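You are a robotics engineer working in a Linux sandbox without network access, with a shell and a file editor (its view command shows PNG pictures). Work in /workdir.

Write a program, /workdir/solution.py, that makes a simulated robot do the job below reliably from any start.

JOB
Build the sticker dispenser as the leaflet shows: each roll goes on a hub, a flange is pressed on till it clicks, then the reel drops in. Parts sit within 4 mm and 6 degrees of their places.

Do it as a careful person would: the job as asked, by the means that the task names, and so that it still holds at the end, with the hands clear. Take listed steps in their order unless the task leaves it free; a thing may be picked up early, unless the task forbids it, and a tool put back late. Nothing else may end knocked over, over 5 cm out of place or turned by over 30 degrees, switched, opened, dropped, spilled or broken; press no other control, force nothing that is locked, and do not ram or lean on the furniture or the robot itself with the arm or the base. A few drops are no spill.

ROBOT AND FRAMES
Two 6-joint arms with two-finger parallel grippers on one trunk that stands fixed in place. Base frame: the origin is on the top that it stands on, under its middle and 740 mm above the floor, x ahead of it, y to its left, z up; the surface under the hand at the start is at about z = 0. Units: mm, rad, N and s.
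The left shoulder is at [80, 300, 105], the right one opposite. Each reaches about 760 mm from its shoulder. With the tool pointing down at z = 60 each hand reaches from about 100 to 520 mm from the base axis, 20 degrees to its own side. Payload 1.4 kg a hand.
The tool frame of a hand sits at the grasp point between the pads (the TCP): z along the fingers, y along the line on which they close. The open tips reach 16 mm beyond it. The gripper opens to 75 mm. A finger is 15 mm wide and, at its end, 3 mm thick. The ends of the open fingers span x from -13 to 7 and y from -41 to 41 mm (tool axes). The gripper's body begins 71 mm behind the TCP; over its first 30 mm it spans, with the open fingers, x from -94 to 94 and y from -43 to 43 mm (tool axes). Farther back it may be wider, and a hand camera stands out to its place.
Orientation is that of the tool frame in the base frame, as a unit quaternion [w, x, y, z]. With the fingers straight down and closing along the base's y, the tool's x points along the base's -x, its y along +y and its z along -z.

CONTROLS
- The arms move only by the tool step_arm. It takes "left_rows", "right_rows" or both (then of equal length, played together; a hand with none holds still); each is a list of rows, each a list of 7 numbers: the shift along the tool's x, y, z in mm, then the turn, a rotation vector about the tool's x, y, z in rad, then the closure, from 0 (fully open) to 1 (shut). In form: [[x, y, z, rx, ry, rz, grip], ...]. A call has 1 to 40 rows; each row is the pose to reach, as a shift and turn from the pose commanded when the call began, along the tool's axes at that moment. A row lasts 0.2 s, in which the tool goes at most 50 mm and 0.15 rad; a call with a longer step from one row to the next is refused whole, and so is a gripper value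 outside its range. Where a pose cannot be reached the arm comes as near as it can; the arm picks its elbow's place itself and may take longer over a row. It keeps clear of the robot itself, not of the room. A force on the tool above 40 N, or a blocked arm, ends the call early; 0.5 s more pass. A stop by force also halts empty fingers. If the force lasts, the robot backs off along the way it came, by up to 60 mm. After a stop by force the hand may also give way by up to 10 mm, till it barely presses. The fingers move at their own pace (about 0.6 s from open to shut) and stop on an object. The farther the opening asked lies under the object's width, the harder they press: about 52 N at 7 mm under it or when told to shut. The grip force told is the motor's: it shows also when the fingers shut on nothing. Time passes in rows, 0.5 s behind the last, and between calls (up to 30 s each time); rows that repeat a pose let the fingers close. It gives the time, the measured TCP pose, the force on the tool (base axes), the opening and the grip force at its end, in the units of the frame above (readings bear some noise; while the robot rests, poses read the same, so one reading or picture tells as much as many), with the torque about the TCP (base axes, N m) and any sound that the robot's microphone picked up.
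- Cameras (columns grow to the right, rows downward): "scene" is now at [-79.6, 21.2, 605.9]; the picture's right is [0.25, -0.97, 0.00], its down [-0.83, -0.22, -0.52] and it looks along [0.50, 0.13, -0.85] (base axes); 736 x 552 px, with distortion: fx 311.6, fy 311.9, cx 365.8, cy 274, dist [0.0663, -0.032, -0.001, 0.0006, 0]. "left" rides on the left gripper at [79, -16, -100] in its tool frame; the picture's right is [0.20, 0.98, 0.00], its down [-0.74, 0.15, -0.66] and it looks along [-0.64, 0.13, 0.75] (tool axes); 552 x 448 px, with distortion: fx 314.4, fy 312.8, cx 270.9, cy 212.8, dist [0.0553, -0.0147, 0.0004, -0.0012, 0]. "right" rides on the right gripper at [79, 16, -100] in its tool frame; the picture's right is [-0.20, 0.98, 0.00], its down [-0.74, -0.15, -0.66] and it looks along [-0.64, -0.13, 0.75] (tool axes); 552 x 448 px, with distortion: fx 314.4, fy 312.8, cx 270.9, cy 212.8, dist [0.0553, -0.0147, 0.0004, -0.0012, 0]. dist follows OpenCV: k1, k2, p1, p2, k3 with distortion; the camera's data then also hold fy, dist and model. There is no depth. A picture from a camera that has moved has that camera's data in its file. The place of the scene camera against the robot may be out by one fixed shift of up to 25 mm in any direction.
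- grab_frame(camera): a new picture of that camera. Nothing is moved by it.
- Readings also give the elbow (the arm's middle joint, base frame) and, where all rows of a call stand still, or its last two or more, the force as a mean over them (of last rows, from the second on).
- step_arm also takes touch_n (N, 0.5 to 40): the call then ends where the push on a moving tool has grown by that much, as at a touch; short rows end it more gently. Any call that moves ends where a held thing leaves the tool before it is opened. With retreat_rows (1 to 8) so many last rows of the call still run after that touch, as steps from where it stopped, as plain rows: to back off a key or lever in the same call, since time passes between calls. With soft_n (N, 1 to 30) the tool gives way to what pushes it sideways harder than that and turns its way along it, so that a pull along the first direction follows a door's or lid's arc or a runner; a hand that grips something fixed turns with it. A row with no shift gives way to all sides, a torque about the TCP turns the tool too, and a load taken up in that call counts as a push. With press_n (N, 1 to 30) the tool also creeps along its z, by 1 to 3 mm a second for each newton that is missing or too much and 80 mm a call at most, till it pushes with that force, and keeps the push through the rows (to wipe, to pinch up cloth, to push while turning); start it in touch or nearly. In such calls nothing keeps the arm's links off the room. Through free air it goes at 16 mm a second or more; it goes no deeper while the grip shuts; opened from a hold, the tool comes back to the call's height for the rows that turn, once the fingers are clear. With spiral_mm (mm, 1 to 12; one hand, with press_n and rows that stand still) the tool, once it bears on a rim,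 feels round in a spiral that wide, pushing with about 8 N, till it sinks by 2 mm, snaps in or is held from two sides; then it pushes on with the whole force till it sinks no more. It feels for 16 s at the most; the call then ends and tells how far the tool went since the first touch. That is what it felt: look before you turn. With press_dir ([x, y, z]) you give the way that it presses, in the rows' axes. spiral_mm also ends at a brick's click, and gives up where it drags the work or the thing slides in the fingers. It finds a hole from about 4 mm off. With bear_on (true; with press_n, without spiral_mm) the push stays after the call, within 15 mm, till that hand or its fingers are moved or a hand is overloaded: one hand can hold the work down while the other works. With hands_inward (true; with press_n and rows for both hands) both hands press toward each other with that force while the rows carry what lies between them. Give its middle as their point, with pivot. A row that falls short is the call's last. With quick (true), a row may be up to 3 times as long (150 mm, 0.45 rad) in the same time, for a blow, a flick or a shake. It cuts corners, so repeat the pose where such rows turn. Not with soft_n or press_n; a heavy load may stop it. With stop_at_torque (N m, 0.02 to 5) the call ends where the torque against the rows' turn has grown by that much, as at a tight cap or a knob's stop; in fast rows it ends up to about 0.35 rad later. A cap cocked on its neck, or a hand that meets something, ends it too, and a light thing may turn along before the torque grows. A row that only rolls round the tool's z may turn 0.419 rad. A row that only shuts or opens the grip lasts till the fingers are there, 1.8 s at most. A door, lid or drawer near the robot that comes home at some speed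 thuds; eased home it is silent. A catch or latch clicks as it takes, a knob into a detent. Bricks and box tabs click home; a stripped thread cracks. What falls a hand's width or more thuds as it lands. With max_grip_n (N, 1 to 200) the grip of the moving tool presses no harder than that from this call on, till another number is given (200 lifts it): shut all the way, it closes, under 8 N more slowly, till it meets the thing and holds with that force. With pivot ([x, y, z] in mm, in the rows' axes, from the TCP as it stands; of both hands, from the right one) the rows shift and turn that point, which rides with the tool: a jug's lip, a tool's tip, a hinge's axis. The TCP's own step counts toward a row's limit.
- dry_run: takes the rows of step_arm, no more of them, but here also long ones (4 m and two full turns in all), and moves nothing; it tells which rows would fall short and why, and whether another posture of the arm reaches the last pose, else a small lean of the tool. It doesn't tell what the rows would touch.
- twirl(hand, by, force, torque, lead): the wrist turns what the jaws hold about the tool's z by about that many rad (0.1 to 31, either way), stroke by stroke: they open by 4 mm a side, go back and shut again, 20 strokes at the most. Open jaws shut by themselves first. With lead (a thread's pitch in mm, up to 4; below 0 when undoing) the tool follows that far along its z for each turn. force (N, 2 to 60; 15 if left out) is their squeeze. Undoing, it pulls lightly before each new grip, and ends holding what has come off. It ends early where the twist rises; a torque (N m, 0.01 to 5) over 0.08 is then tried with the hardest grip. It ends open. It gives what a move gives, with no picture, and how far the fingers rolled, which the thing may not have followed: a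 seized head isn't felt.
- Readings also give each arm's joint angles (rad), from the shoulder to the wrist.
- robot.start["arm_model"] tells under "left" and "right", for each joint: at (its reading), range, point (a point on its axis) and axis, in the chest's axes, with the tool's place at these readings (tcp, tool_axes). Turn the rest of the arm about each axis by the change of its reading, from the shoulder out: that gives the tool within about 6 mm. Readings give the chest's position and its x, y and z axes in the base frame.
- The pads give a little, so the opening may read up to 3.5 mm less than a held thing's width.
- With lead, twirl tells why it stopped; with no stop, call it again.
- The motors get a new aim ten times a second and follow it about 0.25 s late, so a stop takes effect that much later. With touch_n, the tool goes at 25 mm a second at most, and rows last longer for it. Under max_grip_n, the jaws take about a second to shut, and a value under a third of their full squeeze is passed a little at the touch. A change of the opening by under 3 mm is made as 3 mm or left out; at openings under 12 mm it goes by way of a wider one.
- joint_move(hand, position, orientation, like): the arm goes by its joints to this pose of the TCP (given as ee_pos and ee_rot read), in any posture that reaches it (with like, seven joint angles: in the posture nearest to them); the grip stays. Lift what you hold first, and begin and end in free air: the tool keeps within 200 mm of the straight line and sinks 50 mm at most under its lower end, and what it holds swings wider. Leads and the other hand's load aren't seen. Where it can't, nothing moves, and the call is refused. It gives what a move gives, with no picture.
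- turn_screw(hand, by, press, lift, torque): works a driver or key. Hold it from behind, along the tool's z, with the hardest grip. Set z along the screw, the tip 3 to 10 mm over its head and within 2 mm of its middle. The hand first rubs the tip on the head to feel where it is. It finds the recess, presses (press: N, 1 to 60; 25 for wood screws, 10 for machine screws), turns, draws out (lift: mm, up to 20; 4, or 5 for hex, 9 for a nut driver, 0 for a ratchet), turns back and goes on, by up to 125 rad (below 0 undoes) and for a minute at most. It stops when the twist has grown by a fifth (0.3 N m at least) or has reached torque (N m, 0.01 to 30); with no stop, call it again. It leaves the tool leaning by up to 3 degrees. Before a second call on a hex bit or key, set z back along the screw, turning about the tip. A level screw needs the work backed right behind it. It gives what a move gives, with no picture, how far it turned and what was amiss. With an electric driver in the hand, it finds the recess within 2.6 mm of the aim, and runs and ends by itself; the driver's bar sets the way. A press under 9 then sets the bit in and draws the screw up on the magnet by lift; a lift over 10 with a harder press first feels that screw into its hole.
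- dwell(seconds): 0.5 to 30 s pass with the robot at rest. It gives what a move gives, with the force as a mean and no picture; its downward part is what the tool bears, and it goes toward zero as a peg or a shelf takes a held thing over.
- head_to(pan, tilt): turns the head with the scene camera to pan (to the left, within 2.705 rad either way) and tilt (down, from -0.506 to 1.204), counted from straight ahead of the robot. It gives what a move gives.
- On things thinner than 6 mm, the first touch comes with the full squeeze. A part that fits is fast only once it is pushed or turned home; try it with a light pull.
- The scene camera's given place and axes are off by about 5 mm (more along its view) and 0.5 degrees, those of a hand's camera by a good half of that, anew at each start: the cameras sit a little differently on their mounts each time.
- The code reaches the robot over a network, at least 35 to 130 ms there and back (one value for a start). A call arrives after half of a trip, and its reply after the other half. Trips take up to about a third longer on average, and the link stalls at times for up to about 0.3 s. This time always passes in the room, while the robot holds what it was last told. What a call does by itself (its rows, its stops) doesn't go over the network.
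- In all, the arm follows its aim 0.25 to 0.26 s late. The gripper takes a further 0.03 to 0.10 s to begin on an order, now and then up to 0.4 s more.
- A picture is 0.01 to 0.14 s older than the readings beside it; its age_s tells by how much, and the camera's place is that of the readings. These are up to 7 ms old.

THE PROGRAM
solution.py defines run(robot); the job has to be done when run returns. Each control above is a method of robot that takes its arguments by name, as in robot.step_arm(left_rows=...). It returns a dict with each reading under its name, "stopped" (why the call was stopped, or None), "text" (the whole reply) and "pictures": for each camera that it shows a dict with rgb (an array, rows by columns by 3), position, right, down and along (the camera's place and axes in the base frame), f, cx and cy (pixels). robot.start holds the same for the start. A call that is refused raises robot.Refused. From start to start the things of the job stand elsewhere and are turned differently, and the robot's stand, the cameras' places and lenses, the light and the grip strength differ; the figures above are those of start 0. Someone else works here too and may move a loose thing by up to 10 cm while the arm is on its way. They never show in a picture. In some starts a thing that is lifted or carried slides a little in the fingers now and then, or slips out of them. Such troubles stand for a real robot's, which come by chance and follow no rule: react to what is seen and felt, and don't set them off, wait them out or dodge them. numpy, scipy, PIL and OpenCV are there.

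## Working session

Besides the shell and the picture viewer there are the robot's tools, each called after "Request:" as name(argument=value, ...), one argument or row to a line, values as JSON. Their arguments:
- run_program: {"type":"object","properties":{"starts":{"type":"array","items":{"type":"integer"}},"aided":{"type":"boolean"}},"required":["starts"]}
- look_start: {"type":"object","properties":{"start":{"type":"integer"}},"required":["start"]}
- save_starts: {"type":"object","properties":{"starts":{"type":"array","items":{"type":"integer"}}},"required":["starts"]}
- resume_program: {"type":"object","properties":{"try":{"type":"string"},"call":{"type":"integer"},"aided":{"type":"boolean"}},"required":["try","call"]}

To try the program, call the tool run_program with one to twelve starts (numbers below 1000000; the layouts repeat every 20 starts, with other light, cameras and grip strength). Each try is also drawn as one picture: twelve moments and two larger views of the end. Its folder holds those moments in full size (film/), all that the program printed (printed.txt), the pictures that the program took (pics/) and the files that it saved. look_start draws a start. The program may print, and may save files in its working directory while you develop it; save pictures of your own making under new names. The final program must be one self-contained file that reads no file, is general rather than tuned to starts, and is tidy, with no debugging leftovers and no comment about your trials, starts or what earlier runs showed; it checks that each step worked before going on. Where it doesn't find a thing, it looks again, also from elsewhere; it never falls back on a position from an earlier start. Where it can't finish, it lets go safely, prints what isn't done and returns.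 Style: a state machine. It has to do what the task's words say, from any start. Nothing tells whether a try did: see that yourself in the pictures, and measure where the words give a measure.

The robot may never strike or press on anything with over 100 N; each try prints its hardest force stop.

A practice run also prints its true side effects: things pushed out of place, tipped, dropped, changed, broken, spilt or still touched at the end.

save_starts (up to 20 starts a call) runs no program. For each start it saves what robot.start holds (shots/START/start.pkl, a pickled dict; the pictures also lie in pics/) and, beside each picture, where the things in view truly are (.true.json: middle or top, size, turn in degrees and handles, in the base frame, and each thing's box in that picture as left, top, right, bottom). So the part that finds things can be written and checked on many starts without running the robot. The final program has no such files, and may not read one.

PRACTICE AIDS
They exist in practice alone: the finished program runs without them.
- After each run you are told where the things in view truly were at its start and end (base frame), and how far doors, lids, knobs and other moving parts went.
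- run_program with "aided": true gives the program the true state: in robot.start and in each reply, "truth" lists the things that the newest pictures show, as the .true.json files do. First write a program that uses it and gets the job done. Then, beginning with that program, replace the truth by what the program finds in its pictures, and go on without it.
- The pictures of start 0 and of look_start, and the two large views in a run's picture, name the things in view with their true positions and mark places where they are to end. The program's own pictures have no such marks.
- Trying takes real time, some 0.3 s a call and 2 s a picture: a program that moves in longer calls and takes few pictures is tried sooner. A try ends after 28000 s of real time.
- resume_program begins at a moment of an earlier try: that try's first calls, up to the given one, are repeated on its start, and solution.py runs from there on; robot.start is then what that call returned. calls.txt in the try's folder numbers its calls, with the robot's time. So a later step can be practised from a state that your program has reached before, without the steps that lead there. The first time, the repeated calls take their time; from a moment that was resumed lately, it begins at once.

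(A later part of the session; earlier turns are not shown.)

```bash
cd /workdir && cat src/80_job.py src/55_seats.py
```

```text
# ---------------------------------------------------------------- the job

class Job:
    """The state machine. Each state does one thing and returns the name of the next.

    survey -> decide -> plan -> take -> bring -> insert (-> press) -> release -> verify -> decide ... -> check -> finish.
    decide picks the leaflet's first step that is not done. Trouble in any state leads to recover.
    """

    PATIENCE = 80

    def __init__(self, robot):
        self.robot, self.room = robot, Room()
        self.arms = [Arm(robot, name) for name in SIDE]
        self.eyes = Eyes(robot, self.room, self.arms)
        self.hands = Hands(self.room, self.eyes, self.arms)
        self.planner = Planner(self.room, self.hands, self.arms)
        self.state, self.step, self.effort = 'survey', 'the base', Counter()
        self.parts, self.seats, self.current, self.workplace = [], [], None, (None, None)
        self.doubtful, self.checked = [], False

    def run(self):
        while self.state != 'done':
            checkpoint(self)  #D
            self.effort[self.step] += 1
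            overdue = self.effort[self.step] - self.PATIENCE
            if overdue > 0 and not any(arm.load for arm in self.arms):
                self.state = 'finish'
            elif overdue > 20:
                self.state = 'lower'
            try:
                self.state = getattr(self, self.state)()
            except (Trouble, self.robot.Refused) as trouble:
                print('Trouble with %s: %s.' % (self.step, trouble))
                note('TROUBLE', trouble)  #D
                self.effort[self.step] += 3
                self.state = 'done' if self.state == 'finish' and overdue > 0 or overdue > 40 else 'recover'
        print('Not done: %s and the steps after it.' % self.step if self.step else 'The dispenser is built.')

    @property
    def base(self):
        return next(iter(self.room.parts('base')), None)

    def fitted(self, kind):
        return [body for body in members(self.room.parts('base')) if body.kind == kind]

    # -------- looking

    def survey(self):
        """Raises and parks the arms, finds the parts and lets each hand learn its errors."""
        self.eyes.overview(self.robot.start['pictures']['scene'])
        for arm in self.arms:
            arm.drive([arm.q - SHOULDER * 0.33], 20)
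        for arm in self.arms:
            self.hands.park(arm)
        self.eyes.overview()
        self.look_around(lambda: not self.room.board)
        if not self.room.board:
            return 'finish'
        for arm, block in zip(self.arms, block_seats(self.room.board)[::-1]):
            for point in (block.T[:3, 3], self.base.T[:3, 3] if self.base else self.room.board.centre):
                self.hands.look_at(point + 20 * EZ, [arm])
        return 'search' if self.room.missing else 'decide'

    def look_around(self, needed):
        """Turns the head both ways for as long as is needed, and back."""
        pan, tilt = self.robot.start['head pan, tilt']
        for aside in (0.55, -0.55, 0) if needed() else ():
            if needed() or not aside:
                self.robot.head_to(pan=pan + aside, tilt=tilt)
                self.eyes.overview()

    def search(self):
        """Looks for missing parts: with the head turned both ways, then with the hands all round."""
        for arm in self.arms:
            self.hands.park(arm)
        self.look_around(lambda: self.room.missing)
        spots = [(body.centre, self.arms) for body in self.room.missing if body.cov is not None]
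        spots += [(foot_of(arm.side) * [1, 1, 0] + turn(EZ * arm.side * heading * DEG) @ (reach, 0, 20), [arm])
                  for reach, headings in ((210, (80, 35)), (380, (60, 25, -10, -45)), (210, (-15, -70)))
                  for arm in self.arms for heading in headings]
        for point, arms in spots:
            if self.room.missing:
                self.hands.look_at(point, arms)
        return 'decide'

    # -------- deciding

    def adopt(self):
        """Counts the parts that a hand's camera has seen on their seats as fitted; a flange has to click instead."""
        for part in list(self.room.placed):
            for seat in seats_for(self.room, part):
                if part.inspected and part.kind != 'flange' and seat.holds(part):
                    self.room.attach(part, seat.holder)
                    break

    def decide(self):
        """Sets the parts and the seats of the first step that is not done."""
        self.adopt()
        self.eyes.overview()
        base, room = self.base, self.room
        if not base:
            return self.aim_at('the base', [], [])
        if len(self.fitted('cheek')) < 2:
            free = [seat for seat in cheek_seats(base) if not any(seat.holds(cheek, 15, 30) for cheek in base.riders)]
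            return self.aim_at('cheek %d' % (3 - len(free)), room.parts('cheek'), free)
        for colour in ('yellow', 'red'):
            if not self.fitted(colour):
                return self.decide_reel(colour)
        if not self.fitted('bar'):
            return self.aim_at('the bar', room.parts('bar'), [bar_seat(base), bar_seat(base).let_go_higher(8)])
        return 'check'

    def decide_reel(self, colour):
        room, blocks = self.room, block_seats(self.room.board)
        hub = next((hub for hub in room.parts('hub') if hub.riders and hub.riders[0].kind == colour), None)
        if hub and len(hub.riders) == 2:
            return self.aim_at('the %s reel' % colour, [hub], [reel_seat(self.base, colour)])
        if not hub:
            if self.workplace[0] not in room.placed or self.workplace[0].riders:
                self.workplace = self.planner.workplace(self.base, colour)
            hub, blocks = self.workplace[0], [self.workplace[1]]
        if not hub or not any(block.holds(hub) for block in blocks):
            return self.aim_at('the hub for the %s roll' % colour, [hub] * bool(hub), blocks)
        if not hub.riders:
            return self.aim_at('the %s roll' % colour, room.parts(colour), [roll_seat(hub)])
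        return self.aim_at('the flange on the %s roll' % colour, room.parts('flange'), [flange_seat(hub)])

    def aim_at(self, step, parts, seats):
        self.step, self.parts, self.seats = step, parts, seats
        if not parts:
            self.effort[step] += 30
        return 'plan' if parts else 'search'

    def plan(self):
        """Finds the next leg. Its part and its seat are looked at closely before it is begun."""
        self.current = self.planner.next_leg(self.parts, self.seats)
        involved = [self.current.part] if self.current else self.parts
        involved += [seat.holder for seat in self.seats if seat.holder is not self.room.board]
        unsure = [body for body in involved if not body.inspected]
        if unsure:
            self.hands.inspect(unsure[0], self.arms if not self.current or unsure[0] is not self.current.part
                               or unsure[0] in self.hands.in_vain else [self.current.arm])
            return 'decide'
        if not self.current:
            self.workplace = (None, None)
            for body in self.room.placed:
                body.inspected = False
            self.effort[self.step] += 10
            raise Trouble('no way is found')
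        p = self.current  #D
        note('PLAN', self.step, '|', p.part.kind, p.part.centre, p.arm.name, 'lean', p.leg.grasp.lean, 'cost', p.cost, 'to', p.seat.T[:3, 3], p.seat.holder.kind)  #D
        return 'take'

    # -------- doing

    def take(self):
        plan = self.current
        rise = self.hands.source(plan.part).rise
        if not self.hands.approach(plan.leg, plan.part):
            return 'decide'
        self.hands.grip(plan.arm, plan.part)
        self.hands.lift(plan.arm, rise)
        return 'bring'

    def bring(self):
        """Carries the load to its seat or, if that cannot be done as things are now, to a rest."""
        plan, holder = self.current, self.current.seat.holder
        if not self.room.is_sure_of(holder):
            self.eyes.overview()
            if holder in self.room.placed:
                self.hands.inspect(holder, [plan.arm])
        stance = self.hands.stance(plan.arm, plan.seat)
        if not self.room.is_sure_of(holder) or stance.T is None:
            return 'set_aside'
        return 'insert' if self.hands.bring(plan.arm, plan.seat, stance) else 'bring'

    def set_aside(self):
        """Makes a free place the goal of the load: one on which it stays put or, failing that, any."""
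        plan = self.current
        for attitude in (None, DOWN @ plan.part.T[:3, :3]):
            stances = [(self.hands.stance(plan.arm, rest).cost, rest) for rest in rests(self.room, plan.part, attitude)]
            cost, rest = min(stances, key=lambda entry: entry[0], default=(np.inf, None))
            if cost < np.inf:
                plan.seat = rest
                return 'bring'
        return 'lower'

    def lower(self):
        """The last resort with a load: it is set on whatever lies under it."""
        arm = self.current.arm
        arm.lower_load()
        self.hands.let_go(arm)
        return 'decide'

    def insert(self):
        plan = self.current
        if not self.hands.insert(plan.arm, plan.seat):
            plan.arm.mishaps[plan.leg.grasp] += 2
            return 'set_aside' if plan.seat.depth else 'lower'
        return 'press' if plan.part.kind == 'flange' and plan.seat.holder.kind == 'hub' else 'release'

    def press(self):
        self.hands.press(self.current.arm, self.current.seat)
        return 'release'

    def release(self):
        """Lets go of the load. A flange that has clicked is from then on one with its hub."""
        plan, holder = self.current, self.current.seat.holder
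        self.hands.let_go(plan.arm)
        plan.part.move(plan.seat.nearest(plan.part, plan.part.T))
        if holder is not self.room.board:
            holder.cov = holder.cov + holder.leeway(0.7, 0.4)
        if holder.kind == 'hub' and plan.part.kind == 'flange' and plan.arm.clicked:
            self.room.attach(plan.part, holder)
        self.eyes.look(plan.arm)
        self.doubtful = [plan.part]
        return 'verify'

    def verify(self):
        """Looks at parts till it is clear whether they are on their seats."""
        for part in self.doubtful:
            for arms in ([self.current.arm], self.arms):
                if part in self.room.placed and not part.inspected:
                    self.hands.inspect(part, arms)
            note('left', part.kind, part.inspected, part.snug, *[np.array(s.offset(part)) for s in seats_for(self.room, part)], truth(self.room, part))  #D
        return 'decide'

    def recover(self):
        """Gets the hands clear after trouble, forgets a load that has gone, and looks afresh."""
        reply, plan = self.robot.dwell(seconds=3), self.current
        for arm in self.arms:
            arm.read(reply)
            if arm.load and arm.gap < 1.5:
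                self.room.missing.append(arm.forget_load())
        if plan:
            plan.troubles += 1
            plan.arm.mishaps[plan.leg.grasp] += 0.7
        if plan and plan.arm.load:
            if plan.troubles > 5:
                return 'lower'
            self.hands.back_off(plan.arm)
            return 'bring' if plan.troubles < 3 else 'set_aside'
        for arm in self.arms:
            self.hands.get_clear(arm)
            self.hands.park(arm)
        self.eyes.overview()
        return 'search' if self.room.missing else 'decide'

    # -------- ending

    def check(self):
        """Doubts the reels and the bar once more, so that each has to be seen on its seat again."""
        if self.checked:
            self.step = None
            return 'finish'
        self.checked, self.doubtful = True, [part for part in self.base.riders if part.kind != 'cheek']
        for part in self.doubtful:
            self.room.detach(part, self.base)
        return 'verify'

    def finish(self):
        """Takes the hands away."""
        for arm in self.arms:
            self.hands.get_clear(arm)
            self.hands.park(arm)
        return 'done'


def run(robot):
    Job(robot).run()
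# ---------------------------------------------------------------- where the parts belong

class Seat:
    """A place for a part: a pose on a holder, which it enters straight from above by depth.

    tip is the point of the part that has to meet the holder's mouth, and play how nearly.
    """

    def __init__(self, holder, relative, depth=0.0, tip=(0, 0, 0), play=2.0, fall=0.0, cost=0.0):
        self.holder, self.relative, self.depth, self.tip = holder, relative, depth, np.array(tip, float)
        self.play, self.fall, self.cost = play, fall, cost

    @property
    def T(self):
        return self.holder.T @ self.relative

    def nearest(self, part, T):
        """The seated pose of a part that is nearest to a pose of it."""
        seated = self.T @ symmetries(part.kind)
        seated = seated[np.einsum('nij,ij->n', seated[:, :3, :3], T[:3, :3]).argmax()]
        if part.kind == 'cheek':
            return seated
        return pose(seated[:3, 3], swing(T[:3, 2], seated[:3, 2]) @ T[:3, :3])

    def offset(self, part):
        """By how many mm and degrees a part is off this seat."""
        twist = twist_to(self.nearest(part, part.T), part.T, part.centre)
        return np.linalg.norm(twist[:3]), np.linalg.norm(twist[3:]) / DEG

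    def holds(self, part, mm=3.5, degrees=5.5):
        return all(np.array(self.offset(part)) < (mm, degrees))

    def let_go_higher(self, fall):
        seat = copy(self)
        seat.fall, seat.cost = fall, self.cost + 0.3 * fall
        return seat


def cheek_seats(base):
    return [Seat(base, pose((s * SLOT, 0, SLOT_FLOOR)), depth=PLATE - SLOT_FLOOR, play=0.5) for s in (-1, 1)]


def block_seats(board):
    return [Seat(board, pose((*xy, BLOCK_TOP - 10)), depth=10, play=0.5) for xy in BLOCKS]


def roll_seat(hub):
    return Seat(hub, pose((0, 0, ROLL_SEAT)), depth=HUB_LENGTH - ROLL_SEAT, play=1.2)


def flange_seat(hub):
    return Seat(hub, pose((0, 0, FLANGE_SEAT)), depth=HUB_LENGTH - FLANGE_SEAT, play=0.4)


def reel_seat(base, colour):
    s = {'yellow': -1, 'red': 1}[colour]
    return Seat(base, pose((3 * s, 18, 64.8), turn(EY * s * np.pi / 2)), depth=24, tip=(0, 0, 44), play=0.6)


def bar_seat(base):
    return Seat(base, pose((0, -30, 39.5), turn(EY * np.pi / 2)), depth=16, play=1.0)


def seats_for(room, part):
    """The seats on other parts that are ready for a part."""
    bases, hubs = room.parts('base'), room.parts('hub')
    if part.kind in ('yellow', 'red'):
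        return [roll_seat(hub) for hub in hubs if not hub.riders]
    if part.kind == 'flange':
        return [flange_seat(hub) for hub in hubs if len(hub.riders) == 1]
    if part.kind == 'hub':
        return [reel_seat(base, part.riders[0].kind) for base in bases if len(part.riders) == 2]
    if part.kind == 'bar':
        return [bar_seat(base) for base in bases if len(base.riders) >= 2]
    return [seat for base in bases for seat in cheek_seats(base) if part.kind == 'cheek']


def rests(room, part, attitude=None):
    """Where a part can be put down for a while, the safest first: as it stays put, or else in a given attitude."""
    tilt, headings = {'hub': (38.2, 8), 'cheek': (0, 8), 'bar': (90, 4)}.get(part.kind, (0, 1))
    attitude, headings = (turn(EY * tilt * DEG), headings) if attitude is None else (attitude, 8)
    seats = []
    for spot, k in product(free_spots(room, part), range(headings)):
        twin = room.resting(part, turn(EZ * k * 2 * np.pi / headings) @ attitude, spot)
        seats.append(Seat(room.board, inverse(room.board.T) @ twin.T, cost=2))
    return seats
```

```bash
cd /workdir && sed -n 283,330p src/30_vision.py; head -5 src/40_room.py; cat src/60_eyes.py src/45_arm.py
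```

```text
    return found


class Match:
    """How well a picture bears out a body at its pose: by edges, by colour and in all."""

    def __init__(self, view, body, others):
        self.body, self.T, self.cov = body, body.T, body.cov
        outline = Outline(view, [body], others, spacing=3.0)
        support = outline.support()
        pixels, step = view.mesh(body, 36)
        shape, pixels = pixels.shape[:2], pixels.reshape(-1, 2)
        rays = view.rays(pixels)
        _, own, _ = view.cast(rays, body.group)
        _, colour, which = view.cast(rays, outline.solids)
        shown = (view.inside if body.held else view.shows)(pixels)
        mine = shown & (which >= 0) & (which < len(outline.bodies))
        agree = view.colour_fit(pixels[mine], np.where(body.held & (colour == WHITE), STEEL, colour)[mine])
        masks = np.uint8(own != ANY).reshape(shape)
        wide = 2 * int(max(1, 1.5 / step)) + 1
        inner, outer = (cv2.dilate(masks, np.ones((k, k), np.uint8)).ravel() for k in (wide, wide + 4))
        around = shown & (outer > inner) & np.isin(colour, (ANY, GREEN))
        self.spill = max([view.colour_fit(pixels[around], c).sum() / max(around.sum(), 1)
                          for c in np.unique(own) if c != ANY], default=0)
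        self.seen = mine.sum() / max(masks.sum(), 1) * (len(support) >= 8)
        self.edges, self.colour = support.sum() / max(len(support), 1), agree.sum() / max(len(agree), 1)
        self.score = (support - 0.25).sum() * 3 / (36 * step) + (agree - 0.4).sum() / 290 - self.spill

    @property
    def good(self):
        least = {'hub': 0.3, 'cheek': 0.33, 'bar': 0.25, 'base': 0.4}.get(self.body.kind, 0.45)
        return self.seen > 0.25 and self.edges > least and self.colour > 0.45 and self.edges + self.colour > 0.95

    @property
    def distinct(self):
        return self.good and self.seen > 0.45 and self.spill < 0.35


def fit(view, body, others, starts=None, reach=(6, 3)):
    """The best match for a body near its pose, or near one of some other poses. The body stays as it is."""
    matches, others = [], [other for other in others if other is not body]
    for T in starts or candidates(view, body, [body], others):
        twin = body.twin(T)
        twin.cov = refine(view, [twin], {twin: T if starts else body.T}, others, reach)[1][twin]
        matches.append(Match(view, twin, others))
    return max(matches, key=lambda match: match.score)
# ---------------------------------------------------------------- the room

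CELL = 9.0
TABLE = np.stack(np.meshgrid(np.arange(-20, 620, CELL), np.arange(-850, 851, CELL), [0], indexing='ij'), 3)[:, :, 0]
INVENTORY = ('base', 'cheek', 'cheek', 'bar', 'yellow', 'red', 'hub', 'hub', 'flange', 'flange')
# ---------------------------------------------------------------- keeping track of things

def lock(view, bodies, others):
    """Sets a camera's pose by bodies whose places are known."""
    home, best = view.T, (0.0, view.T)
    for T in candidates(view, view, bodies, others):
        view.T = T
        outline, _ = refine(view, bodies, {view: home}, others, reach=(6, 3), noise=2.5)
        best = max(best, ((outline.support() - 0.25).sum(), view.T), key=lambda entry: entry[0])
    view.T = best[1]
    return best[0] > 0


def widened(body, mm, degrees):
    twin = body.twin()
    twin.cov, twin.snug = body.cov + body.leeway(mm, degrees), False
    return twin


class Eyes:
    """Keeps the model of the room and the arms' errors in step with the pictures."""

    def __init__(self, robot, room, arms):
        self.robot, self.room, self.arms = robot, room, arms
        self.scene_shift, self.scene_turn = np.zeros(3), np.eye(4)

    def overview(self, picture=None):
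        """Takes in a picture of the scene camera."""
        room, view = self.room, View(picture or self.robot.grab_frame(camera='scene')['pictures']['scene'])
        given, view.T = view.T, shifted(view.T @ self.scene_turn, self.scene_shift)
        hide_robot(view, [(arm.side, arm.q) for arm in self.arms])
        if room.board:
            view.cov = spread(2, 0.25)
            lock(view, [room.board] + [body for body in room.placed if body.inspected], room.bodies)
        else:
            room.find_board(view)
        if room.board:
            self.scene_shift = view.centre - given[:3, 3]
            self.scene_turn = pose(R=given[:3, :3].T @ view.T[:3, :3])
            if not room.leaflet:
                room.find_leaflet(view)
            for body in list(room.placed):
                self.glance(view, body)
            room.take_stock(view)
            room.note_clutter(view)

    def glance(self, view, body):
        """Checks from afar that a part is still where it was."""
        others = [other for other in self.room.bodies if other is not body]
        if Match(view, body, others).seen > 0.5:
            match = fit(view, widened(body, 2, 2), others, [body.T], reach=(4, 3))
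            if not match.good:
                self.relocate(view, body, match)
            elif np.linalg.norm(match.body.centre - body.centre) > 8:
                self.room.put(body, match)
                body.inspected = False

    def relocate(self, view, body, poor):
        """Looks around for a part that a picture does not bear out."""
        match = self.room.search(view, body, body.centre)
        if match and match.score > poor.score:
            self.room.put(body, match)
            body.inspected = False
        elif poor.colour < 0.35 and poor.seen > 0.55:
            self.room.lose(body)

    def look(self, arm):
        """Takes in a picture of a hand's camera. Returns the parts that it bears out."""
        room, view = self.room, arm.picture()
        hide_robot(view, [(other.side, other.q) for other in self.arms if other is not arm])
        expected = view.T
        lock(view, [room.board] + [body for body in room.placed if body.inspected or body.kind == 'base'],
             room.bodies + view.load)
        seen = [arm.load] if arm.load and self.check_load(view, arm.load) else []
        seen += [body for body in list(room.placed) if self.check(view, body)]
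        room.take_stock(view)
        for body in members(seen):
            body.cov = body.cov + body.leeway(0.15, 0.15)
        free = {view: expected, **{body: body.T for body in members(seen)}}
        _, covs = refine(view, [room.board] + seen, free, room.bodies + view.load, reach=(3, 2))
        arm.learn(expected, view, covs.pop(view))
        for body, cov in covs.items():
            body.cov = cov
        return seen

    def check(self, view, body):
        """Brings a part's pose up to date. Says whether it can be used to set the camera."""
        room = self.room
        others = [other for other in room.bodies if other is not body] + view.load
        if not (view.relative(body)[2, 3] > 0 and view.inside(view.project(body.centre), -250)):
            return False
        now = Match(view, body, others)
        near = np.linalg.norm(body.centre - view.centre) < 400
        if now.seen < 0.3 or not near:
            return body.inspected and near and now.seen > 0.08 and now.edges > 0.3
        if body.inspected and now.good and (body.snug or now.edges > 0.55):
            return True
        match = self.refit(view, body, others, thorough=now.seen > 0.5 and body.kind != 'base')
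        if body.inspected and now.good and match.score < now.score + 0.15 * abs(now.score):
            return True
        if not match.good:
            self.relocate(view, body, match)
            return False
        if match.seen < 0.55 and (body.snug or not body.inspected):
            return False
        room.put(body, match)
        body.cov, body.inspected = match.cov + body.leeway(0.7, 0.3), True
        return True

    def refit(self, view, body, others, thorough):
        """The best match for a part about where it was; if thorough, also lying otherwise or in a holder."""
        snug = thorough and self.room.in_holder(view, body, body.centre)
        if snug and body.kind == 'bar':
            return snug
        matches = [fit(view, widened(body, 3, 3), others)]
        if thorough and not body.inspected:
            matches.append(self.room.recognise(view, body, others, body.centre))
        free = max(matches, key=lambda match: match.score)
        return snug if snug and snug.score > free.score - 0.25 * abs(free.score) else free

    def check_load(self, view, load):
        """Follows a part that may have slid in the fingers; of the bar too little is seen for that."""
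        if load.kind == 'bar':
            return False
        others = self.room.bodies + view.load[:1]
        now = Match(view, load, others)
        if now.good and now.edges > 0.55:
            load.cov = load.cov + load.leeway(0.3, 0.5)
            return True
        match = fit(view, widened(load, 5, 8), others)
        if match.score > now.score + 0.1 * abs(now.score):
            load.move(match.T)
            load.cov, now = match.cov + load.leeway(0.3, 0.5), match
        return now.good
# ---------------------------------------------------------------- the arms

class Trouble(Exception):
    """A step did not work. The state machine looks at the room again and goes on from there."""


class Arm:
    """One arm: its readings, what the pictures have taught about its errors, and its moves.

    error holds six joint offsets, a shift of the whole arm, a shift of the camera on the tool,
    and a twist that stands for play and flex and fades as the arm moves on.
    """

    FLEETING = np.r_[0.6, 0.6, 0.6, np.full(3, 0.2 * DEG)] ** 2
    LAG = np.array([0.25, 0.42, 0.45, 0.38, 0.25, 0.25]) * DEG
    STIFFNESS = np.array([80, 90, 90, 15, 12, 12]) * 1e3

    def __init__(self, robot, name):
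        self.robot, self.name, self.side = robot, name, SIDE[name]
        self.error, self.cov, self.q, self.clicked = np.zeros(18), np.zeros((18, 18)), None, False
        self.read(robot.start)
        self.aim, self.anchored, self.sag, self.closure = self.q, False, np.zeros(6), 0.0
        self.load, self.grasp, self.width, self.mishaps = None, None, 0.0, Counter()
        self.given = inverse(skeleton(self.side, self.q)[1]) @ View(robot.start['pictures'][name]).T
        self.mount, self.mounts = self.given, []
        # The joints' offsets turn the hand by degrees, but in the middle of its range shift it little.
        usual = joint_angles(self.side, tilted((390, 300 * self.side, 90), 0, 0))
        mix = np.eye(18)
        mix[6:9, :6] = -self.sensitivity(usual, np.eye(4))[:3, :6]
        sizes = np.r_[np.array([1, 1, 1.2, 2.6, 2.2, 2.8]) * DEG, 10, 10, 5, 3.5, 2, 4, np.sqrt(self.FLEETING)]
        self.cov = mix @ np.diag(sizes ** 2) @ mix.T

    def read(self, reply):
        q = np.array(reply[self.name + '_joint angles'])[[0, 1, 3, 4, 5, 6]]
        if self.q is not None and abs(q - self.q).max() > 0.002:
            keep = np.r_[np.ones(12), np.full(6, 0.9 * np.exp(-abs(q - self.q).max() / 0.2))]
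            self.error *= keep
            self.cov = self.cov * np.outer(keep, keep) + np.diag((1 - keep ** 2) * np.r_[np.zeros(12), self.FLEETING])
        self.q, self.gap, self.reply = q, reply[self.name + '_finger_gap'], reply
        self.force = np.array(reply[self.name + '_force'])
        self.clicked |= any(word in reply.get('text', '') for word in ('snap', 'click'))

    def carrier(self, q, error):
        """The pose that a tool would have on which the camera sat as given."""
        T = skeleton(self.side, q + error[:6])[1] @ pose(error[9:12])
        return nudged(T, error[12:] + np.r_[error[6:9], 0, 0, 0], T[:3, 3])

    def sensitivity(self, q, mount):
        """The twist of a thing on the tool for each error."""
        T = self.carrier(q, self.error) @ mount
        return np.array([twist_to(T, self.carrier(q, self.error + 1e-4 * e) @ mount, T[:3, 3]) for e in np.eye(18)]).T * 1e4

    def pose_at(self, q):
        return self.carrier(q, self.error) @ self.given @ inverse(self.mount)

    @property
    def T(self):
        """Where the tool truly is."""
        return self.pose_at(self.q)

    def joints(self, T):
        """The readings at which the tool is truly at T (any number of poses)."""
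        T = T @ self.mount @ inverse(self.given)
        T[..., :3, :3] = turn(-self.error[15:]) @ T[..., :3, :3]
        T[..., :3, 3] -= self.error[6:9] + self.error[12:15] + T[..., :3, :3] @ self.error[9:12]
        return joint_angles(self.side, T) - self.error[:6]

    def picture(self):
        """A picture from this hand, placed by the readings."""
        view = View(self.robot.grab_frame(camera=self.name)['pictures'][self.name])
        gripper = gripper_body(self.name, self.gap)
        if self.gap > 70 and len(self.mounts) < 9:
            self.find_fingers(view, gripper)
        H = self.sensitivity(self.q, self.given)
        view.T, view.mount, view.cov = self.T @ self.mount, self.mount, H @ self.cov @ H.T
        for _, _, corners in gripper.shape.hulls:
            view.hide(carry(inverse(self.mount), corners))
        view.load = [gripper] + [self.load] * bool(self.load)
        return view

    def find_fingers(self, view, gripper):
        """Learns from the fingers' edges how the camera sits on the tool."""
        view.mount, gripper.cov = self.given, spread((3.5, 2, 4), 0.3)
        match = fit(view, gripper, [], reach=(5, 3, 2))
        if match.edges > 0.35:
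            self.mounts.append(twist_to(np.eye(4), match.T, gripper.centre))
            self.mount = inverse(nudged(np.eye(4), np.median(self.mounts, 0), gripper.centre)) @ self.given

    def learn(self, before, view, cov):
        """Takes in that the camera was found at view.T, with this covariance, rather than at before."""
        gain = self.cov @ self.sensitivity(self.q, self.given).T @ np.linalg.inv(view.cov)
        self.error += gain @ twist_to(before, view.T, before[:3, 3])
        self.cov = self.cov - gain @ (view.cov - cov) @ gain.T
        self.cov = (self.cov + self.cov.T) / 2 + np.diag(np.r_[np.full(6, 0.01 * DEG), np.full(12, 0.0)] ** 2)

    # -------- moves

    def anchor(self):
        """Gives the arm a command in absolute terms, from which later rows are counted."""
        q = np.clip(self.q, LOW + 0.02, HIGH - 0.02)
        T = skeleton(self.side, q)[1]
        try:
            self.read(self.robot.joint_move(hand=self.name, position=T[:3, 3].tolist(), like=np.insert(q, 2, 0).tolist(),
                                            orientation=np.roll(Rotation.from_matrix(T[:3, :3]).as_quat(), 1).tolist()))
            self.anchored = True
        except self.robot.Refused:
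            self.anchored = False
        self.aim = q

    def play(self, path, **options):
        """Commands joint angles, a row for each. Returns why the arm was stopped, or None."""
        for k in range(0, len(path), 40):
            back = inverse(skeleton(self.side, self.aim)[1])
            steps = [back @ skeleton(self.side, q)[1] for q in path[k:k + 40]]
            rows = [[*T[:3, 3].tolist(), *turn_vector(T[:3, :3]).tolist(), self.closure] for T in steps]
            self.read(self.robot.step_arm(**{self.name + '_rows': rows}, **options))
            self.aim = path[k:k + 40][-1]
            if self.reply['stopped'] or 'out of reach' in self.reply['text']:
                self.aim, self.anchored, self.sag = self.q, False, np.zeros(6)
            if self.reply['stopped']:
                return self.reply['stopped']
        return None

    def drive(self, corners, pace=30.0):
        """Goes through joint angles in rows of pace mm, leading each joint by its friction's lag."""
        path, last, moved = [], self.aim, corners[0] - self.q
        lead = self.LAG * (np.tanh(moved / (0.12 * DEG)) + np.tanh(moved / (1.5 * DEG))) / 2
        self.sag = self.sag * np.exp(-abs(corners[-1] - self.q).max() / 0.5)
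        for before, q in zip(corners[:1] + corners, corners):
            lead = np.clip(lead + 0.6 * (q - before), -self.LAG, self.LAG)
            goal = np.clip(q + lead + self.sag, LOW + 0.003, HIGH - 0.003)
            path += self.rows(last, goal, pace)
            last = goal
        return self.play(path)

    def rows(self, start, end, pace):
        return list(np.linspace(start, end, 2 + int(span(self.side, start, end) / pace))[1:])

    def line(self, goal, start=None):
        """Joint angles along the straight way of the tool to a pose."""
        start = self.T if start is None else start
        twist = twist_to(start, goal, start[:3, 3])
        count = 1 + int(np.linalg.norm(twist[:3]) / 6 + np.linalg.norm(twist[3:]) / 0.06)
        path = self.joints(np.array([nudged(start, twist * (k + 1) / count, start[:3, 3]) for k in range(count)]))
        if slack(path).min() < -0.03:
            raise Trouble('a move is out of reach')
        return list(path)

    def glide(self, goal, pace=10.0):
        return self.drive(self.line(goal), pace)

    def push(self, goal, point, force):
        """Aims so far beyond a pose that a point on the tool pushes there with a force."""
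        q = self.joints(goal)
        give = self.sensitivity(q, pose(point))[:3, :6].T @ force / self.STIFFNESS
        return self.play(self.rows(self.aim, np.clip(q + give + self.sag, LOW, HIGH), 4))

    def lean_against(self, goal, gain):
        """Learns from what is left of the way to a pose how far the joints sag."""
        self.sag = np.clip(self.sag + gain * np.nan_to_num(self.joints(goal) - self.q), -1.5 * DEG, 1.5 * DEG)

    def miss(self, goal, point):
        """The shift of a point on the tool (given in its frame) and the turn that are left to a pose."""
        return twist_to(self.T, goal, carry(self.T, point))

    def settle(self, goal, point, within=1.0, tries=4):
        """Corrects by the readings till a point on the tool is where it belongs."""
        for _ in range(tries):
            if np.linalg.norm(self.miss(goal, point) * [1, 1, 0.8, 30, 30, 30]) < within:
                return
            if self.glide(goal) or np.linalg.norm(self.miss(goal, point)[:3]) > 9:
                raise Trouble('the %s hand does not get to its place' % self.name)
            self.lean_against(goal, 0.3)

    def feel_round(self, down):
        """Lets the load feel in a spiral for the hole on whose rim it bears."""
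        self.read(self.robot.step_arm(**{self.name + '_rows': [[0, 0, 0, 0, 0, 0, self.closure]] * 2}, press_n=8,
                                      spiral_mm=4, press_dir=(down @ skeleton(self.side, self.q)[1][:3, :3]).tolist()))
        self.aim, self.anchored, self.sag = self.q, False, np.zeros(6)

    def lower_load(self):
        """Goes straight down, as far as the arm reaches, till the load touches something."""
        drop = self.load.twin(self.T @ self.load.T).lowest() + 5
        path = self.joints(np.array([shifted(self.T, -EZ * down) for down in np.arange(0, max(drop, 1), 5)]))
        self.play(self.rows(self.aim, self.q, 10) + [q for q in path if slack(q) > 0], touch_n=12)

    def forget_load(self):
        """Returns the load, with its pose given in the room again."""
        part, self.load = self.load, None
        part.move(self.T @ part.T)
        for body in part.group:
            body.held = False
        part.cov, part.inspected = spread(1.5, 2), False
        return part

    def set_gap(self, gap, **options):
        self.closure = float(np.clip(1 - gap / OPEN, 0, 1))
        return self.play([self.aim] * 2, **options)


def span(side, a, b):
    """The length of the way between two sets of joint angles; turns count by what a row allows."""
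    poses = [skeleton(side, a + (b - a) * f)[1] for f in np.linspace(0, 1, 2 + int(abs(b - a).max() / 0.25))]
    steps = np.array([twist_to(A, B, A[:3, 3]) for A, B in zip(poses, poses[1:])])
    return max(np.linalg.norm(steps[:, :3], axis=1).max(), 310 * np.linalg.norm(steps[:, 3:], axis=1).max()) * len(steps)
```

```bash
cd /workdir && cat src/50_planner.py src/25_gripper.py
```

```text
# ---------------------------------------------------------------- grasps

class Grasp:
    """A part's pose in the tool frame: one of its points between the pads, its top leaning towards the camera."""

    def __init__(self, point, lean, width, spin=0, depth=7.0, cost=0.0):
        R = turn(-EY * lean * DEG) @ DOWN @ turn(EZ * spin * DEG)
        self.T, self.lean, self.width, self.cost = pose(EZ * depth - R @ point, R), lean, width, cost

    def as_held(self, T):
        grasp = copy(self)
        grasp.T = T
        return grasp


def roll_grasps():
    return [Grasp((0, 0, 21), lean, 54) for lean in range(-84, 85, 12)]


GRASPS = {
    'yellow': roll_grasps(), 'red': roll_grasps(),
    'hub': [Grasp((0, 0, 52), lean, 24) for lean in range(-120, 121, 12)],
    'spool': [Grasp((0, 0, 78), lean, 10, depth=9) for lean in range(-48, 49, 12)],
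    'reel': [Grasp((0, 0, 43), lean, 54) for lean in (-110, -90, -70, 36, 42, 48, 54, 66, 78, 90, 102, 114, 126, 138)],
    'flange': [Grasp((0, 0, 3.2), lean, 20, depth=TIP + 5.5 * np.tan(abs(lean) * DEG), cost=abs(lean + 6) / 25)
               for lean in (-18, -12, -6, 0, 8)],
    'bar': [Grasp((0, 0, at), lean, 11, depth=9, cost=at / 100) for at in (30, 47) for lean in (60, 75, 90, 105, 120)],
    'cheek': [Grasp((0, 2, 57), lean, 10, spin) for lean in range(-48, 49, 12) for spin in (90, -90)]
    + [Grasp((0, 34.3, 64), lean, 21, spin, depth=13, cost=2) for lean in (-50, -42, 42, 50) for spin in (0, 180)],
}


def grasps_for(part):
    return GRASPS[(part.kind, 'spool', 'reel')[len(part.riders)]]


@lru_cache(maxsize=None)
def symmetries(kind):
    """The poses in which a part looks as it does in its own frame."""
    if kind == 'cheek':
        return np.eye(4)[None]
    spins = [yawed((0, 0, 0), a) for a in np.arange(24) * 15 * DEG]
    flip = pose(2 * SHAPES[kind].middle, turn(EX * np.pi))
    return np.array(spins + [T @ flip for T in spins if kind in ('yellow', 'red', 'bar')])


# ---------------------------------------------------------------- planning

def surface(bodies):
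    """Points all over some bodies."""
    return np.vstack([carry(body.T, body.shape.edges(eye)[0][k::9])
                      for body in members(bodies) for k, eye in ((0, 999 * EX), (4, 999 * EY))])


def spread_over(poses, points):
    return (points @ poses[:, :3, :3].transpose(0, 2, 1) + poses[:, None, :3, 3]).reshape(-1, 3)


def clearance(obstacles, poses, points, radii, far=20.0):
    """How near some balls on the tool come to the obstacles or the table, at each of the tool's poses."""
    points, radii = spread_over(poses, points), np.tile(radii, len(poses))
    room = np.minimum(distance(obstacles, points, far + radii), points[:, 2]) - radii
    return room.reshape(len(poses), -1).min(1)


def awkwardness(q):
    """The cost of working at these joint angles; endless where they leave no room to correct."""
    room, cramped = slack(q), 30 - elbow_room(q)
    cost = 12 * np.maximum(0.25 - room, 0) + 0.15 * q[..., 5] ** 2 + 0.3 * (q[..., 4] - np.pi / 2) ** 2
    return np.where((room > 0.05) & (cramped < 22), cost + 0.2 * np.maximum(cramped, 0), np.inf)


class Stance:
    """A tool pose T at which a part is taken or left. The empty hand comes and goes along its fingers."""

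    BACK = 36.0

    def __init__(self, T, cost, opening):
        self.T, self.cost, self.opening = T, cost, opening

    @property
    def hover(self):
        return self.T @ pose((0, 0, -self.BACK))


class Station:
    """A pose of a part, from or to which it goes straight up or down by rise, among some obstacles."""

    def __init__(self, room, part, T, rise, obstacles, taking, blocked=False):
        self.room, self.part, self.rise, self.taking, self.blocked = room, part.twin(T), rise, taking, blocked
        self.obstacles = [body for body in obstacles + room.posts
                          if np.linalg.norm(body.centre - self.part.centre) < body.shape.radius + 380]
        self.known = {}

    def options(self, arm, grasp):
        """The tool's poses for a grasp, the cheapest for the arm first, and the best stance if known."""
        if (arm, grasp) not in self.known:
            poses = self.part.T @ symmetries(self.part.kind) @ inverse(grasp.T)
            ways = np.array([poses, poses @ pose((0, 0, -Stance.BACK)), pose((0, 0, self.rise)) @ poses])
            cost = awkwardness(arm.joints(ways)).max(0) + 1.2 * (1 + poses[:, 2, 2])
            cost += (1.5 if self.taking else 4) * np.maximum(poses[:, 2, :3] @ arm.mount[:3, 2] + 0.5, 0)
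            points, radii = hand_cloud(arm.name, grasp.width)
            cost[((poses[:, 2, :3] @ points.T + poses[:, 2, 3:] - radii).min(1) < 1) | self.blocked] = np.inf
            order = np.argsort(cost)
            self.known[arm, grasp] = [poses[order], cost[order], None]
        return self.known[arm, grasp]

    def bound(self, arm, grasp):
        _, costs, best = self.options(arm, grasp)
        return best.cost if best else costs[0]

    def stance(self, arm, grasp):
        entry = self.options(arm, grasp)
        if entry[2] is None:
            best = Stance(None, np.inf, 0)
            for T, cost in zip(*entry[:2]):
                if cost >= best.cost - 0.1:
                    break
                for spare, extra in ((20, 0), (11, 1)) if self.taking else ((9, 0),):
                    opening = min(grasp.width + spare, OPEN)
                    total = cost + extra
                    total += self.crowding(arm, T, grasp.width, opening) if total < best.cost else np.inf
                    best = Stance(T, total, opening) if total < best.cost else best
            entry[2] = best
        return entry[2]

    def is_open(self, arms):
        """Whether any hand can work here at all."""
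        return any(self.stance(*pair).cost < np.inf for pair in product(arms, grasps_for(self.part)))

    def crowding(self, arm, T, width, opening):
        """The cost of how near the hand comes to other things on its ways in and out."""
        empty = np.array([T @ pose((0, 0, -back)) for back in (0, 10, 22, Stance.BACK)])
        laden = np.array([shifted(T, EZ * up) for up in np.linspace(0, self.rise, 4)])
        opened, closed = hand_cloud(arm.name, opening), hand_cloud(arm.name, width)
        room = clearance(self.obstacles, empty, *opened).min()
        if room > 1:
            room = min(room, clearance(self.obstacles, laden, *closed).min())
        if room <= 1 or clearance(self.part.group, empty, *opened, far=3).min() < -0.5:
            return np.inf
        cloth = (self.room.over_clutter(carry(T, opened[0])) - opened[1]).min()
        return 8 / room + 0.05 * max(-cloth, 0)


class Leg:
    """One arm takes a part with one grasp and leaves it elsewhere."""

    def __init__(self, arm, grasp, take, leave):
        self.arm, self.grasp, self.take = arm, grasp, take
        self.cost = 3 + grasp.cost + arm.mishaps[grasp] + take.cost + leave.cost


def best_leg(arms, grasps, start, end, limit=np.inf):
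    """The cheapest leg between two stations, or None if there is none under the limit."""
    def bound(pair):
        first, second = (start, end) if len(start.known) > len(end.known) else (end, start)
        cost = 3 + pair[1].cost + first.bound(*pair)
        return cost + second.bound(*pair) if cost < limit else np.inf
    best = None
    for pair in sorted(product(arms, grasps), key=bound):
        if bound(pair) < limit - 0.3 and end.stance(*pair) and bound(pair) < limit - 0.3:
            leg = Leg(*pair, start.stance(*pair), end.stance(*pair))
            if leg.cost < limit:
                best, limit = leg, leg.cost
    return best


def way_clearance(room, arm, path, obstacles):
    """For each set of joint angles, how near the arm and its load come to anything."""
    points, radii = hand_cloud(arm.name, round(arm.gap))
    if arm.load:
        load = surface([arm.load])
        points, radii = np.vstack([points, load]), np.r_[radii, np.zeros(len(load))]
    poses = np.array([arm.pose_at(q) for q in path])
    links = np.array([skeleton(arm.side, q)[0][2:] for q in path]).reshape(-1, 3)
    cloth = (room.over_clutter(spread_over(poses, points)).reshape(len(path), -1) - radii).min(1)
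    return np.min([clearance(obstacles, poses, points, radii, far=30), np.maximum(cloth + 20, 12),
                   distance(obstacles, links, 80).reshape(len(path), -1).min(1) - 45], axis=0)


def route(room, arm, start, goal, obstacles):
    """Joint angles that lead from start to goal with room to spare, or None.

    The arm rises by its shoulder, swings over and comes down again; it may fold up on the way.
    """
    ends = way_clearance(room, arm, [start, goal], obstacles)
    tips = np.array([arm.pose_at(q)[:3, 3] for q in (start, goal)])
    checked = {}

    def spare(a, b):
        key = a.tobytes() + b.tobytes()
        if key not in checked:
            path = np.linspace(a, b, 3 + int(span(arm.side, a, b) / 14))
            away = np.linalg.norm(np.array([arm.pose_at(q)[:3, 3] for q in path])[:, None] - tips, axis=2)
            wanted = np.minimum(25, (ends - 2 + 0.25 * away).min(1))
            barred = slack(path[1:]).min() < -0.03 or elbow_room(path[1:]).min() < -5
            checked[key] = (way_clearance(room, arm, path, obstacles) - wanted).min() - 99 * barred
        return checked[key]

    rises = sorted(product((0, 0.12, 0.25, 0.42, 0.65), repeat=2), key=sum)
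    best = (-9, None)
    for folded, (a, b) in product((False, True), rises):
        corners = [start, start - SHOULDER * a, goal - SHOULDER * b, goal]
        if folded:
            corners[2:2] = [np.r_[q[0], FOLDED[1:4], q[4:]] for q in (start, goal)]
        corners = [start] + [q for last, q in zip(corners, corners[1:]) if abs(q - last).max() > 1e-6]
        least = 0.0
        for p, q in zip(corners, corners[1:]):
            least = min(least, spare(p, q)) if least > best[0] else least
        if least > best[0]:
            best = (least, corners[1:])
        if least == 0:
            break
    return best[1]


def hidden_share(eye, marks, bodies):
    """The share of some points that bodies hide from an eye."""
    far, rays = np.linalg.norm(marks - eye, axis=1), unit(marks - eye)
    hits = [body.shape.cast(carry(inverse(body.T), eye), rays @ body.T[:3, :3])[0] for body in bodies]
    return np.mean(np.min(hits, axis=0) < far - 4)


def viewpoint(room, arm, marks, own, used):
    """Joint angles at which the hand's camera sees some points best from well above, and their cost.

    The points are those of the own bodies. Places from which the camera has looked before are avoided.
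    """
    point, obstacles = marks.mean(0), members(room.bodies) + room.posts
    heading = np.arctan2(*(point - foot_of(arm.side))[1::-1])
    poses, costs = [], []
    for away, tilt, off, roll in product((215, 260, 330), range(-15, 50, 15), (20, 32), (0, -35, 35, -70, 70)):
        R = tilted(point, heading, tilt * DEG)[:3, :3] @ turn(EZ * roll * DEG)
        ray = R @ [-np.sin(off * DEG), 0.15 * arm.side * np.sin(off * DEG), np.cos(off * DEG)]
        T = pose(point - away * ray - R @ arm.mount[:3, 3], R)
        seen = carry(inverse(T @ arm.mount), marks)
        cut = (abs(seen[:, :2]) > seen[:, 2:] * (0.78, 0.62)).any(1).mean()
        stale = sum(np.linalg.norm(point - away * ray - eye) < 70 for eye in used)
        poses.append(T)
        costs.append(away / 60 + 3 * abs(ray[2] + 0.8) + 5 * cut + 2 * stale + 99 * (T[2, 3] < 135))
    angles = arm.joints(np.array(poses))
    costs, best = np.array(costs) + awkwardness(angles), (None, 50)
    for k in np.argsort(costs)[:50]:
        if costs[k] < best[1]:
            hand = [body.twin(poses[k] @ body.T) for body in [gripper_body(arm.name, arm.gap if arm.load else OPEN), arm.load] if body]
            screens = [body for body in obstacles if body not in members(own)] + members(hand)
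            cost = costs[k] + 5 * hidden_share((poses[k] @ arm.mount)[:3, 3], marks, screens)
            if cost < best[1] and way_clearance(room, arm, [angles[k]], obstacles)[0] > 22:
                best = (angles[k], cost)
    return best


def free_spots(room, part, count=8):
    """Level places on the board or in front of it, well apart, with room for a part."""
    points = carry(room.board.T, list(product((-200, -85, -50, -15, 20, 55, 85), range(-285, 286, 15), [0])))
    points[:, 2] = room.floor(points)
    others = [body for body in members(room.placed) if body not in part.group]
    holders = carry(room.board.T, [(*xy, 0) for xy in BLOCKS + STANDS + [(BAR_REST[0], y) for y in (-70, 70)]])
    free = np.min([distance(others, points + EZ * 8, 110), distance(room.posts, points, 170) - 60,
                   np.linalg.norm(points[:, None] - holders, axis=2).min(1) - 24], axis=0)
    free[(room.over_clutter(points) < 0) | (points[:, 0] < 130)] = 0
    spots = []
    while len(spots) < count and free.max() > 0.6 * part.shape.radius + 16:
        spots.append(points[free.argmax()])
        free[np.linalg.norm(points - spots[-1], axis=1) < 75] = 0
    return spots


FOLDED = joint_angles(1, tilted((340, 300, 235), 0, 28 * DEG))
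PARKED = np.r_[-1.35, FOLDED[1:]]
# ---------------------------------------------------------------- the gripper

SIDE = {'left': 1.0, 'right': -1.0}
OPEN = 75.0
TIP = 15.5


@lru_cache(maxsize=64)
def gripper_shape(hand, gap):
    """Fingers and rail in the tool frame. The finger on the camera's side has a long bracket."""
    shape, near = Shape(), -SIDE[hand]
    for s in (1, -1):
        def at(*points):
            return [(x, s * (y + gap / 2), z) for x, y, z in points]
        tip, nail, knuckle, root = at((5.3, 0, TIP), (5.3, 2.75, TIP), (5.5, 7.55, -11.8), (5.7, 20.7, -43.5))
        pad, heel, corner, back = at((5.4, 0, 1.7), (5.7, 2.8, -45), (-5.7, 0, TIP), (-18.15, 0, 1.7))
        rear = at((-46.5, 1.95, -29.6))[0]
        shape.lines += [(tip, nail), (nail, knuckle), (knuckle, root), (tip, pad), (pad, heel),
                        (tip, corner), (corner, back), (back, rear)]
        shape.hull([tip, nail, knuckle, pad, corner, back] + at((-5.7, 2.75, TIP), (-30, 7.5, -11.8)), BLACK)
        shape.hull([knuckle, root, pad, heel, back] + at((-30, 7.5, -11.8), (-56, 2.6, -40), (-56, 20, -43.5)), BLACK)
        shape.hull(at(*product((5.7, -56), (3, 21), (-43.5, -61.9))), BLACK)
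        if s == near:
            shape.lines.append(at((5.7, 4, -61.9), (5.7, 19, -61.9)))
            shape.hull(at(*product((-40, -88), (-36, 22), (-63.5, -71))), BLACK)
        else:
            shape.lines.append(at((5.7, -28, -63.5), (5.7, -3, -63.5)))
            shape.hull(at(*product((5.7, -40), (-36, 22), (-63.5, -71))), BLACK)
    if gap > 60:
        shape.lines.append(((-1.9, near * 4, -70), (-1.9, near * 34, -70)))
    return shape.box((-88, -1.9), (-45, 45), (-92, -70.1), BLACK, False).done(1.0)


def gripper_body(hand, gap):
    body = Body('gripper', np.eye(4), shape=gripper_shape(hand, round(gap * 2) / 2))
    body.held = True
    return body


@lru_cache(maxsize=64)
def hand_cloud(hand, gap):
    """Points (tool frame) that stand for the hand, and how far each is to stay from things."""
    points = []
    for s, z in product((1, -1), (TIP, 12, 8, 3, -3, -10, -18, -26, -35, -44, -53, -62)):
        back = max(-56, -5.7 - 0.9 * (TIP - z))
        outer = np.interp(z, (-62, -43.5, -11.8, TIP), (21, 21, 7.5, 2.75))
        for x in np.linspace(5.5, back, 3 + int((5.5 - back) / 12)):
            for y in (np.interp(z, (-45, 1.7), (2.8, 0)), outer):
                points.append((x, s * (gap / 2 + y), z, np.interp(z, (-60, -10), (3, 0))))
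    for x, y in product(np.linspace(-86, 2, 8), np.linspace(-42, 42, 7)):
        points.append((x, y, -69, 8))
    for x, y in product((-86, 2), np.linspace(-42, 42, 7)):
        points.append((x, y, -86, 9))
    side = -SIDE[hand]
    points += [(-44, 0, -115, 38), (-44, 0, -145, 38), (-44, 0, -180, 46),
               (85, 16 * side, -108, 29), (55, 10 * side, -125, 22), (20, 5 * side, -125, 22)]
    points = np.array(points, float)
    return points[:, :3], points[:, 3]
```

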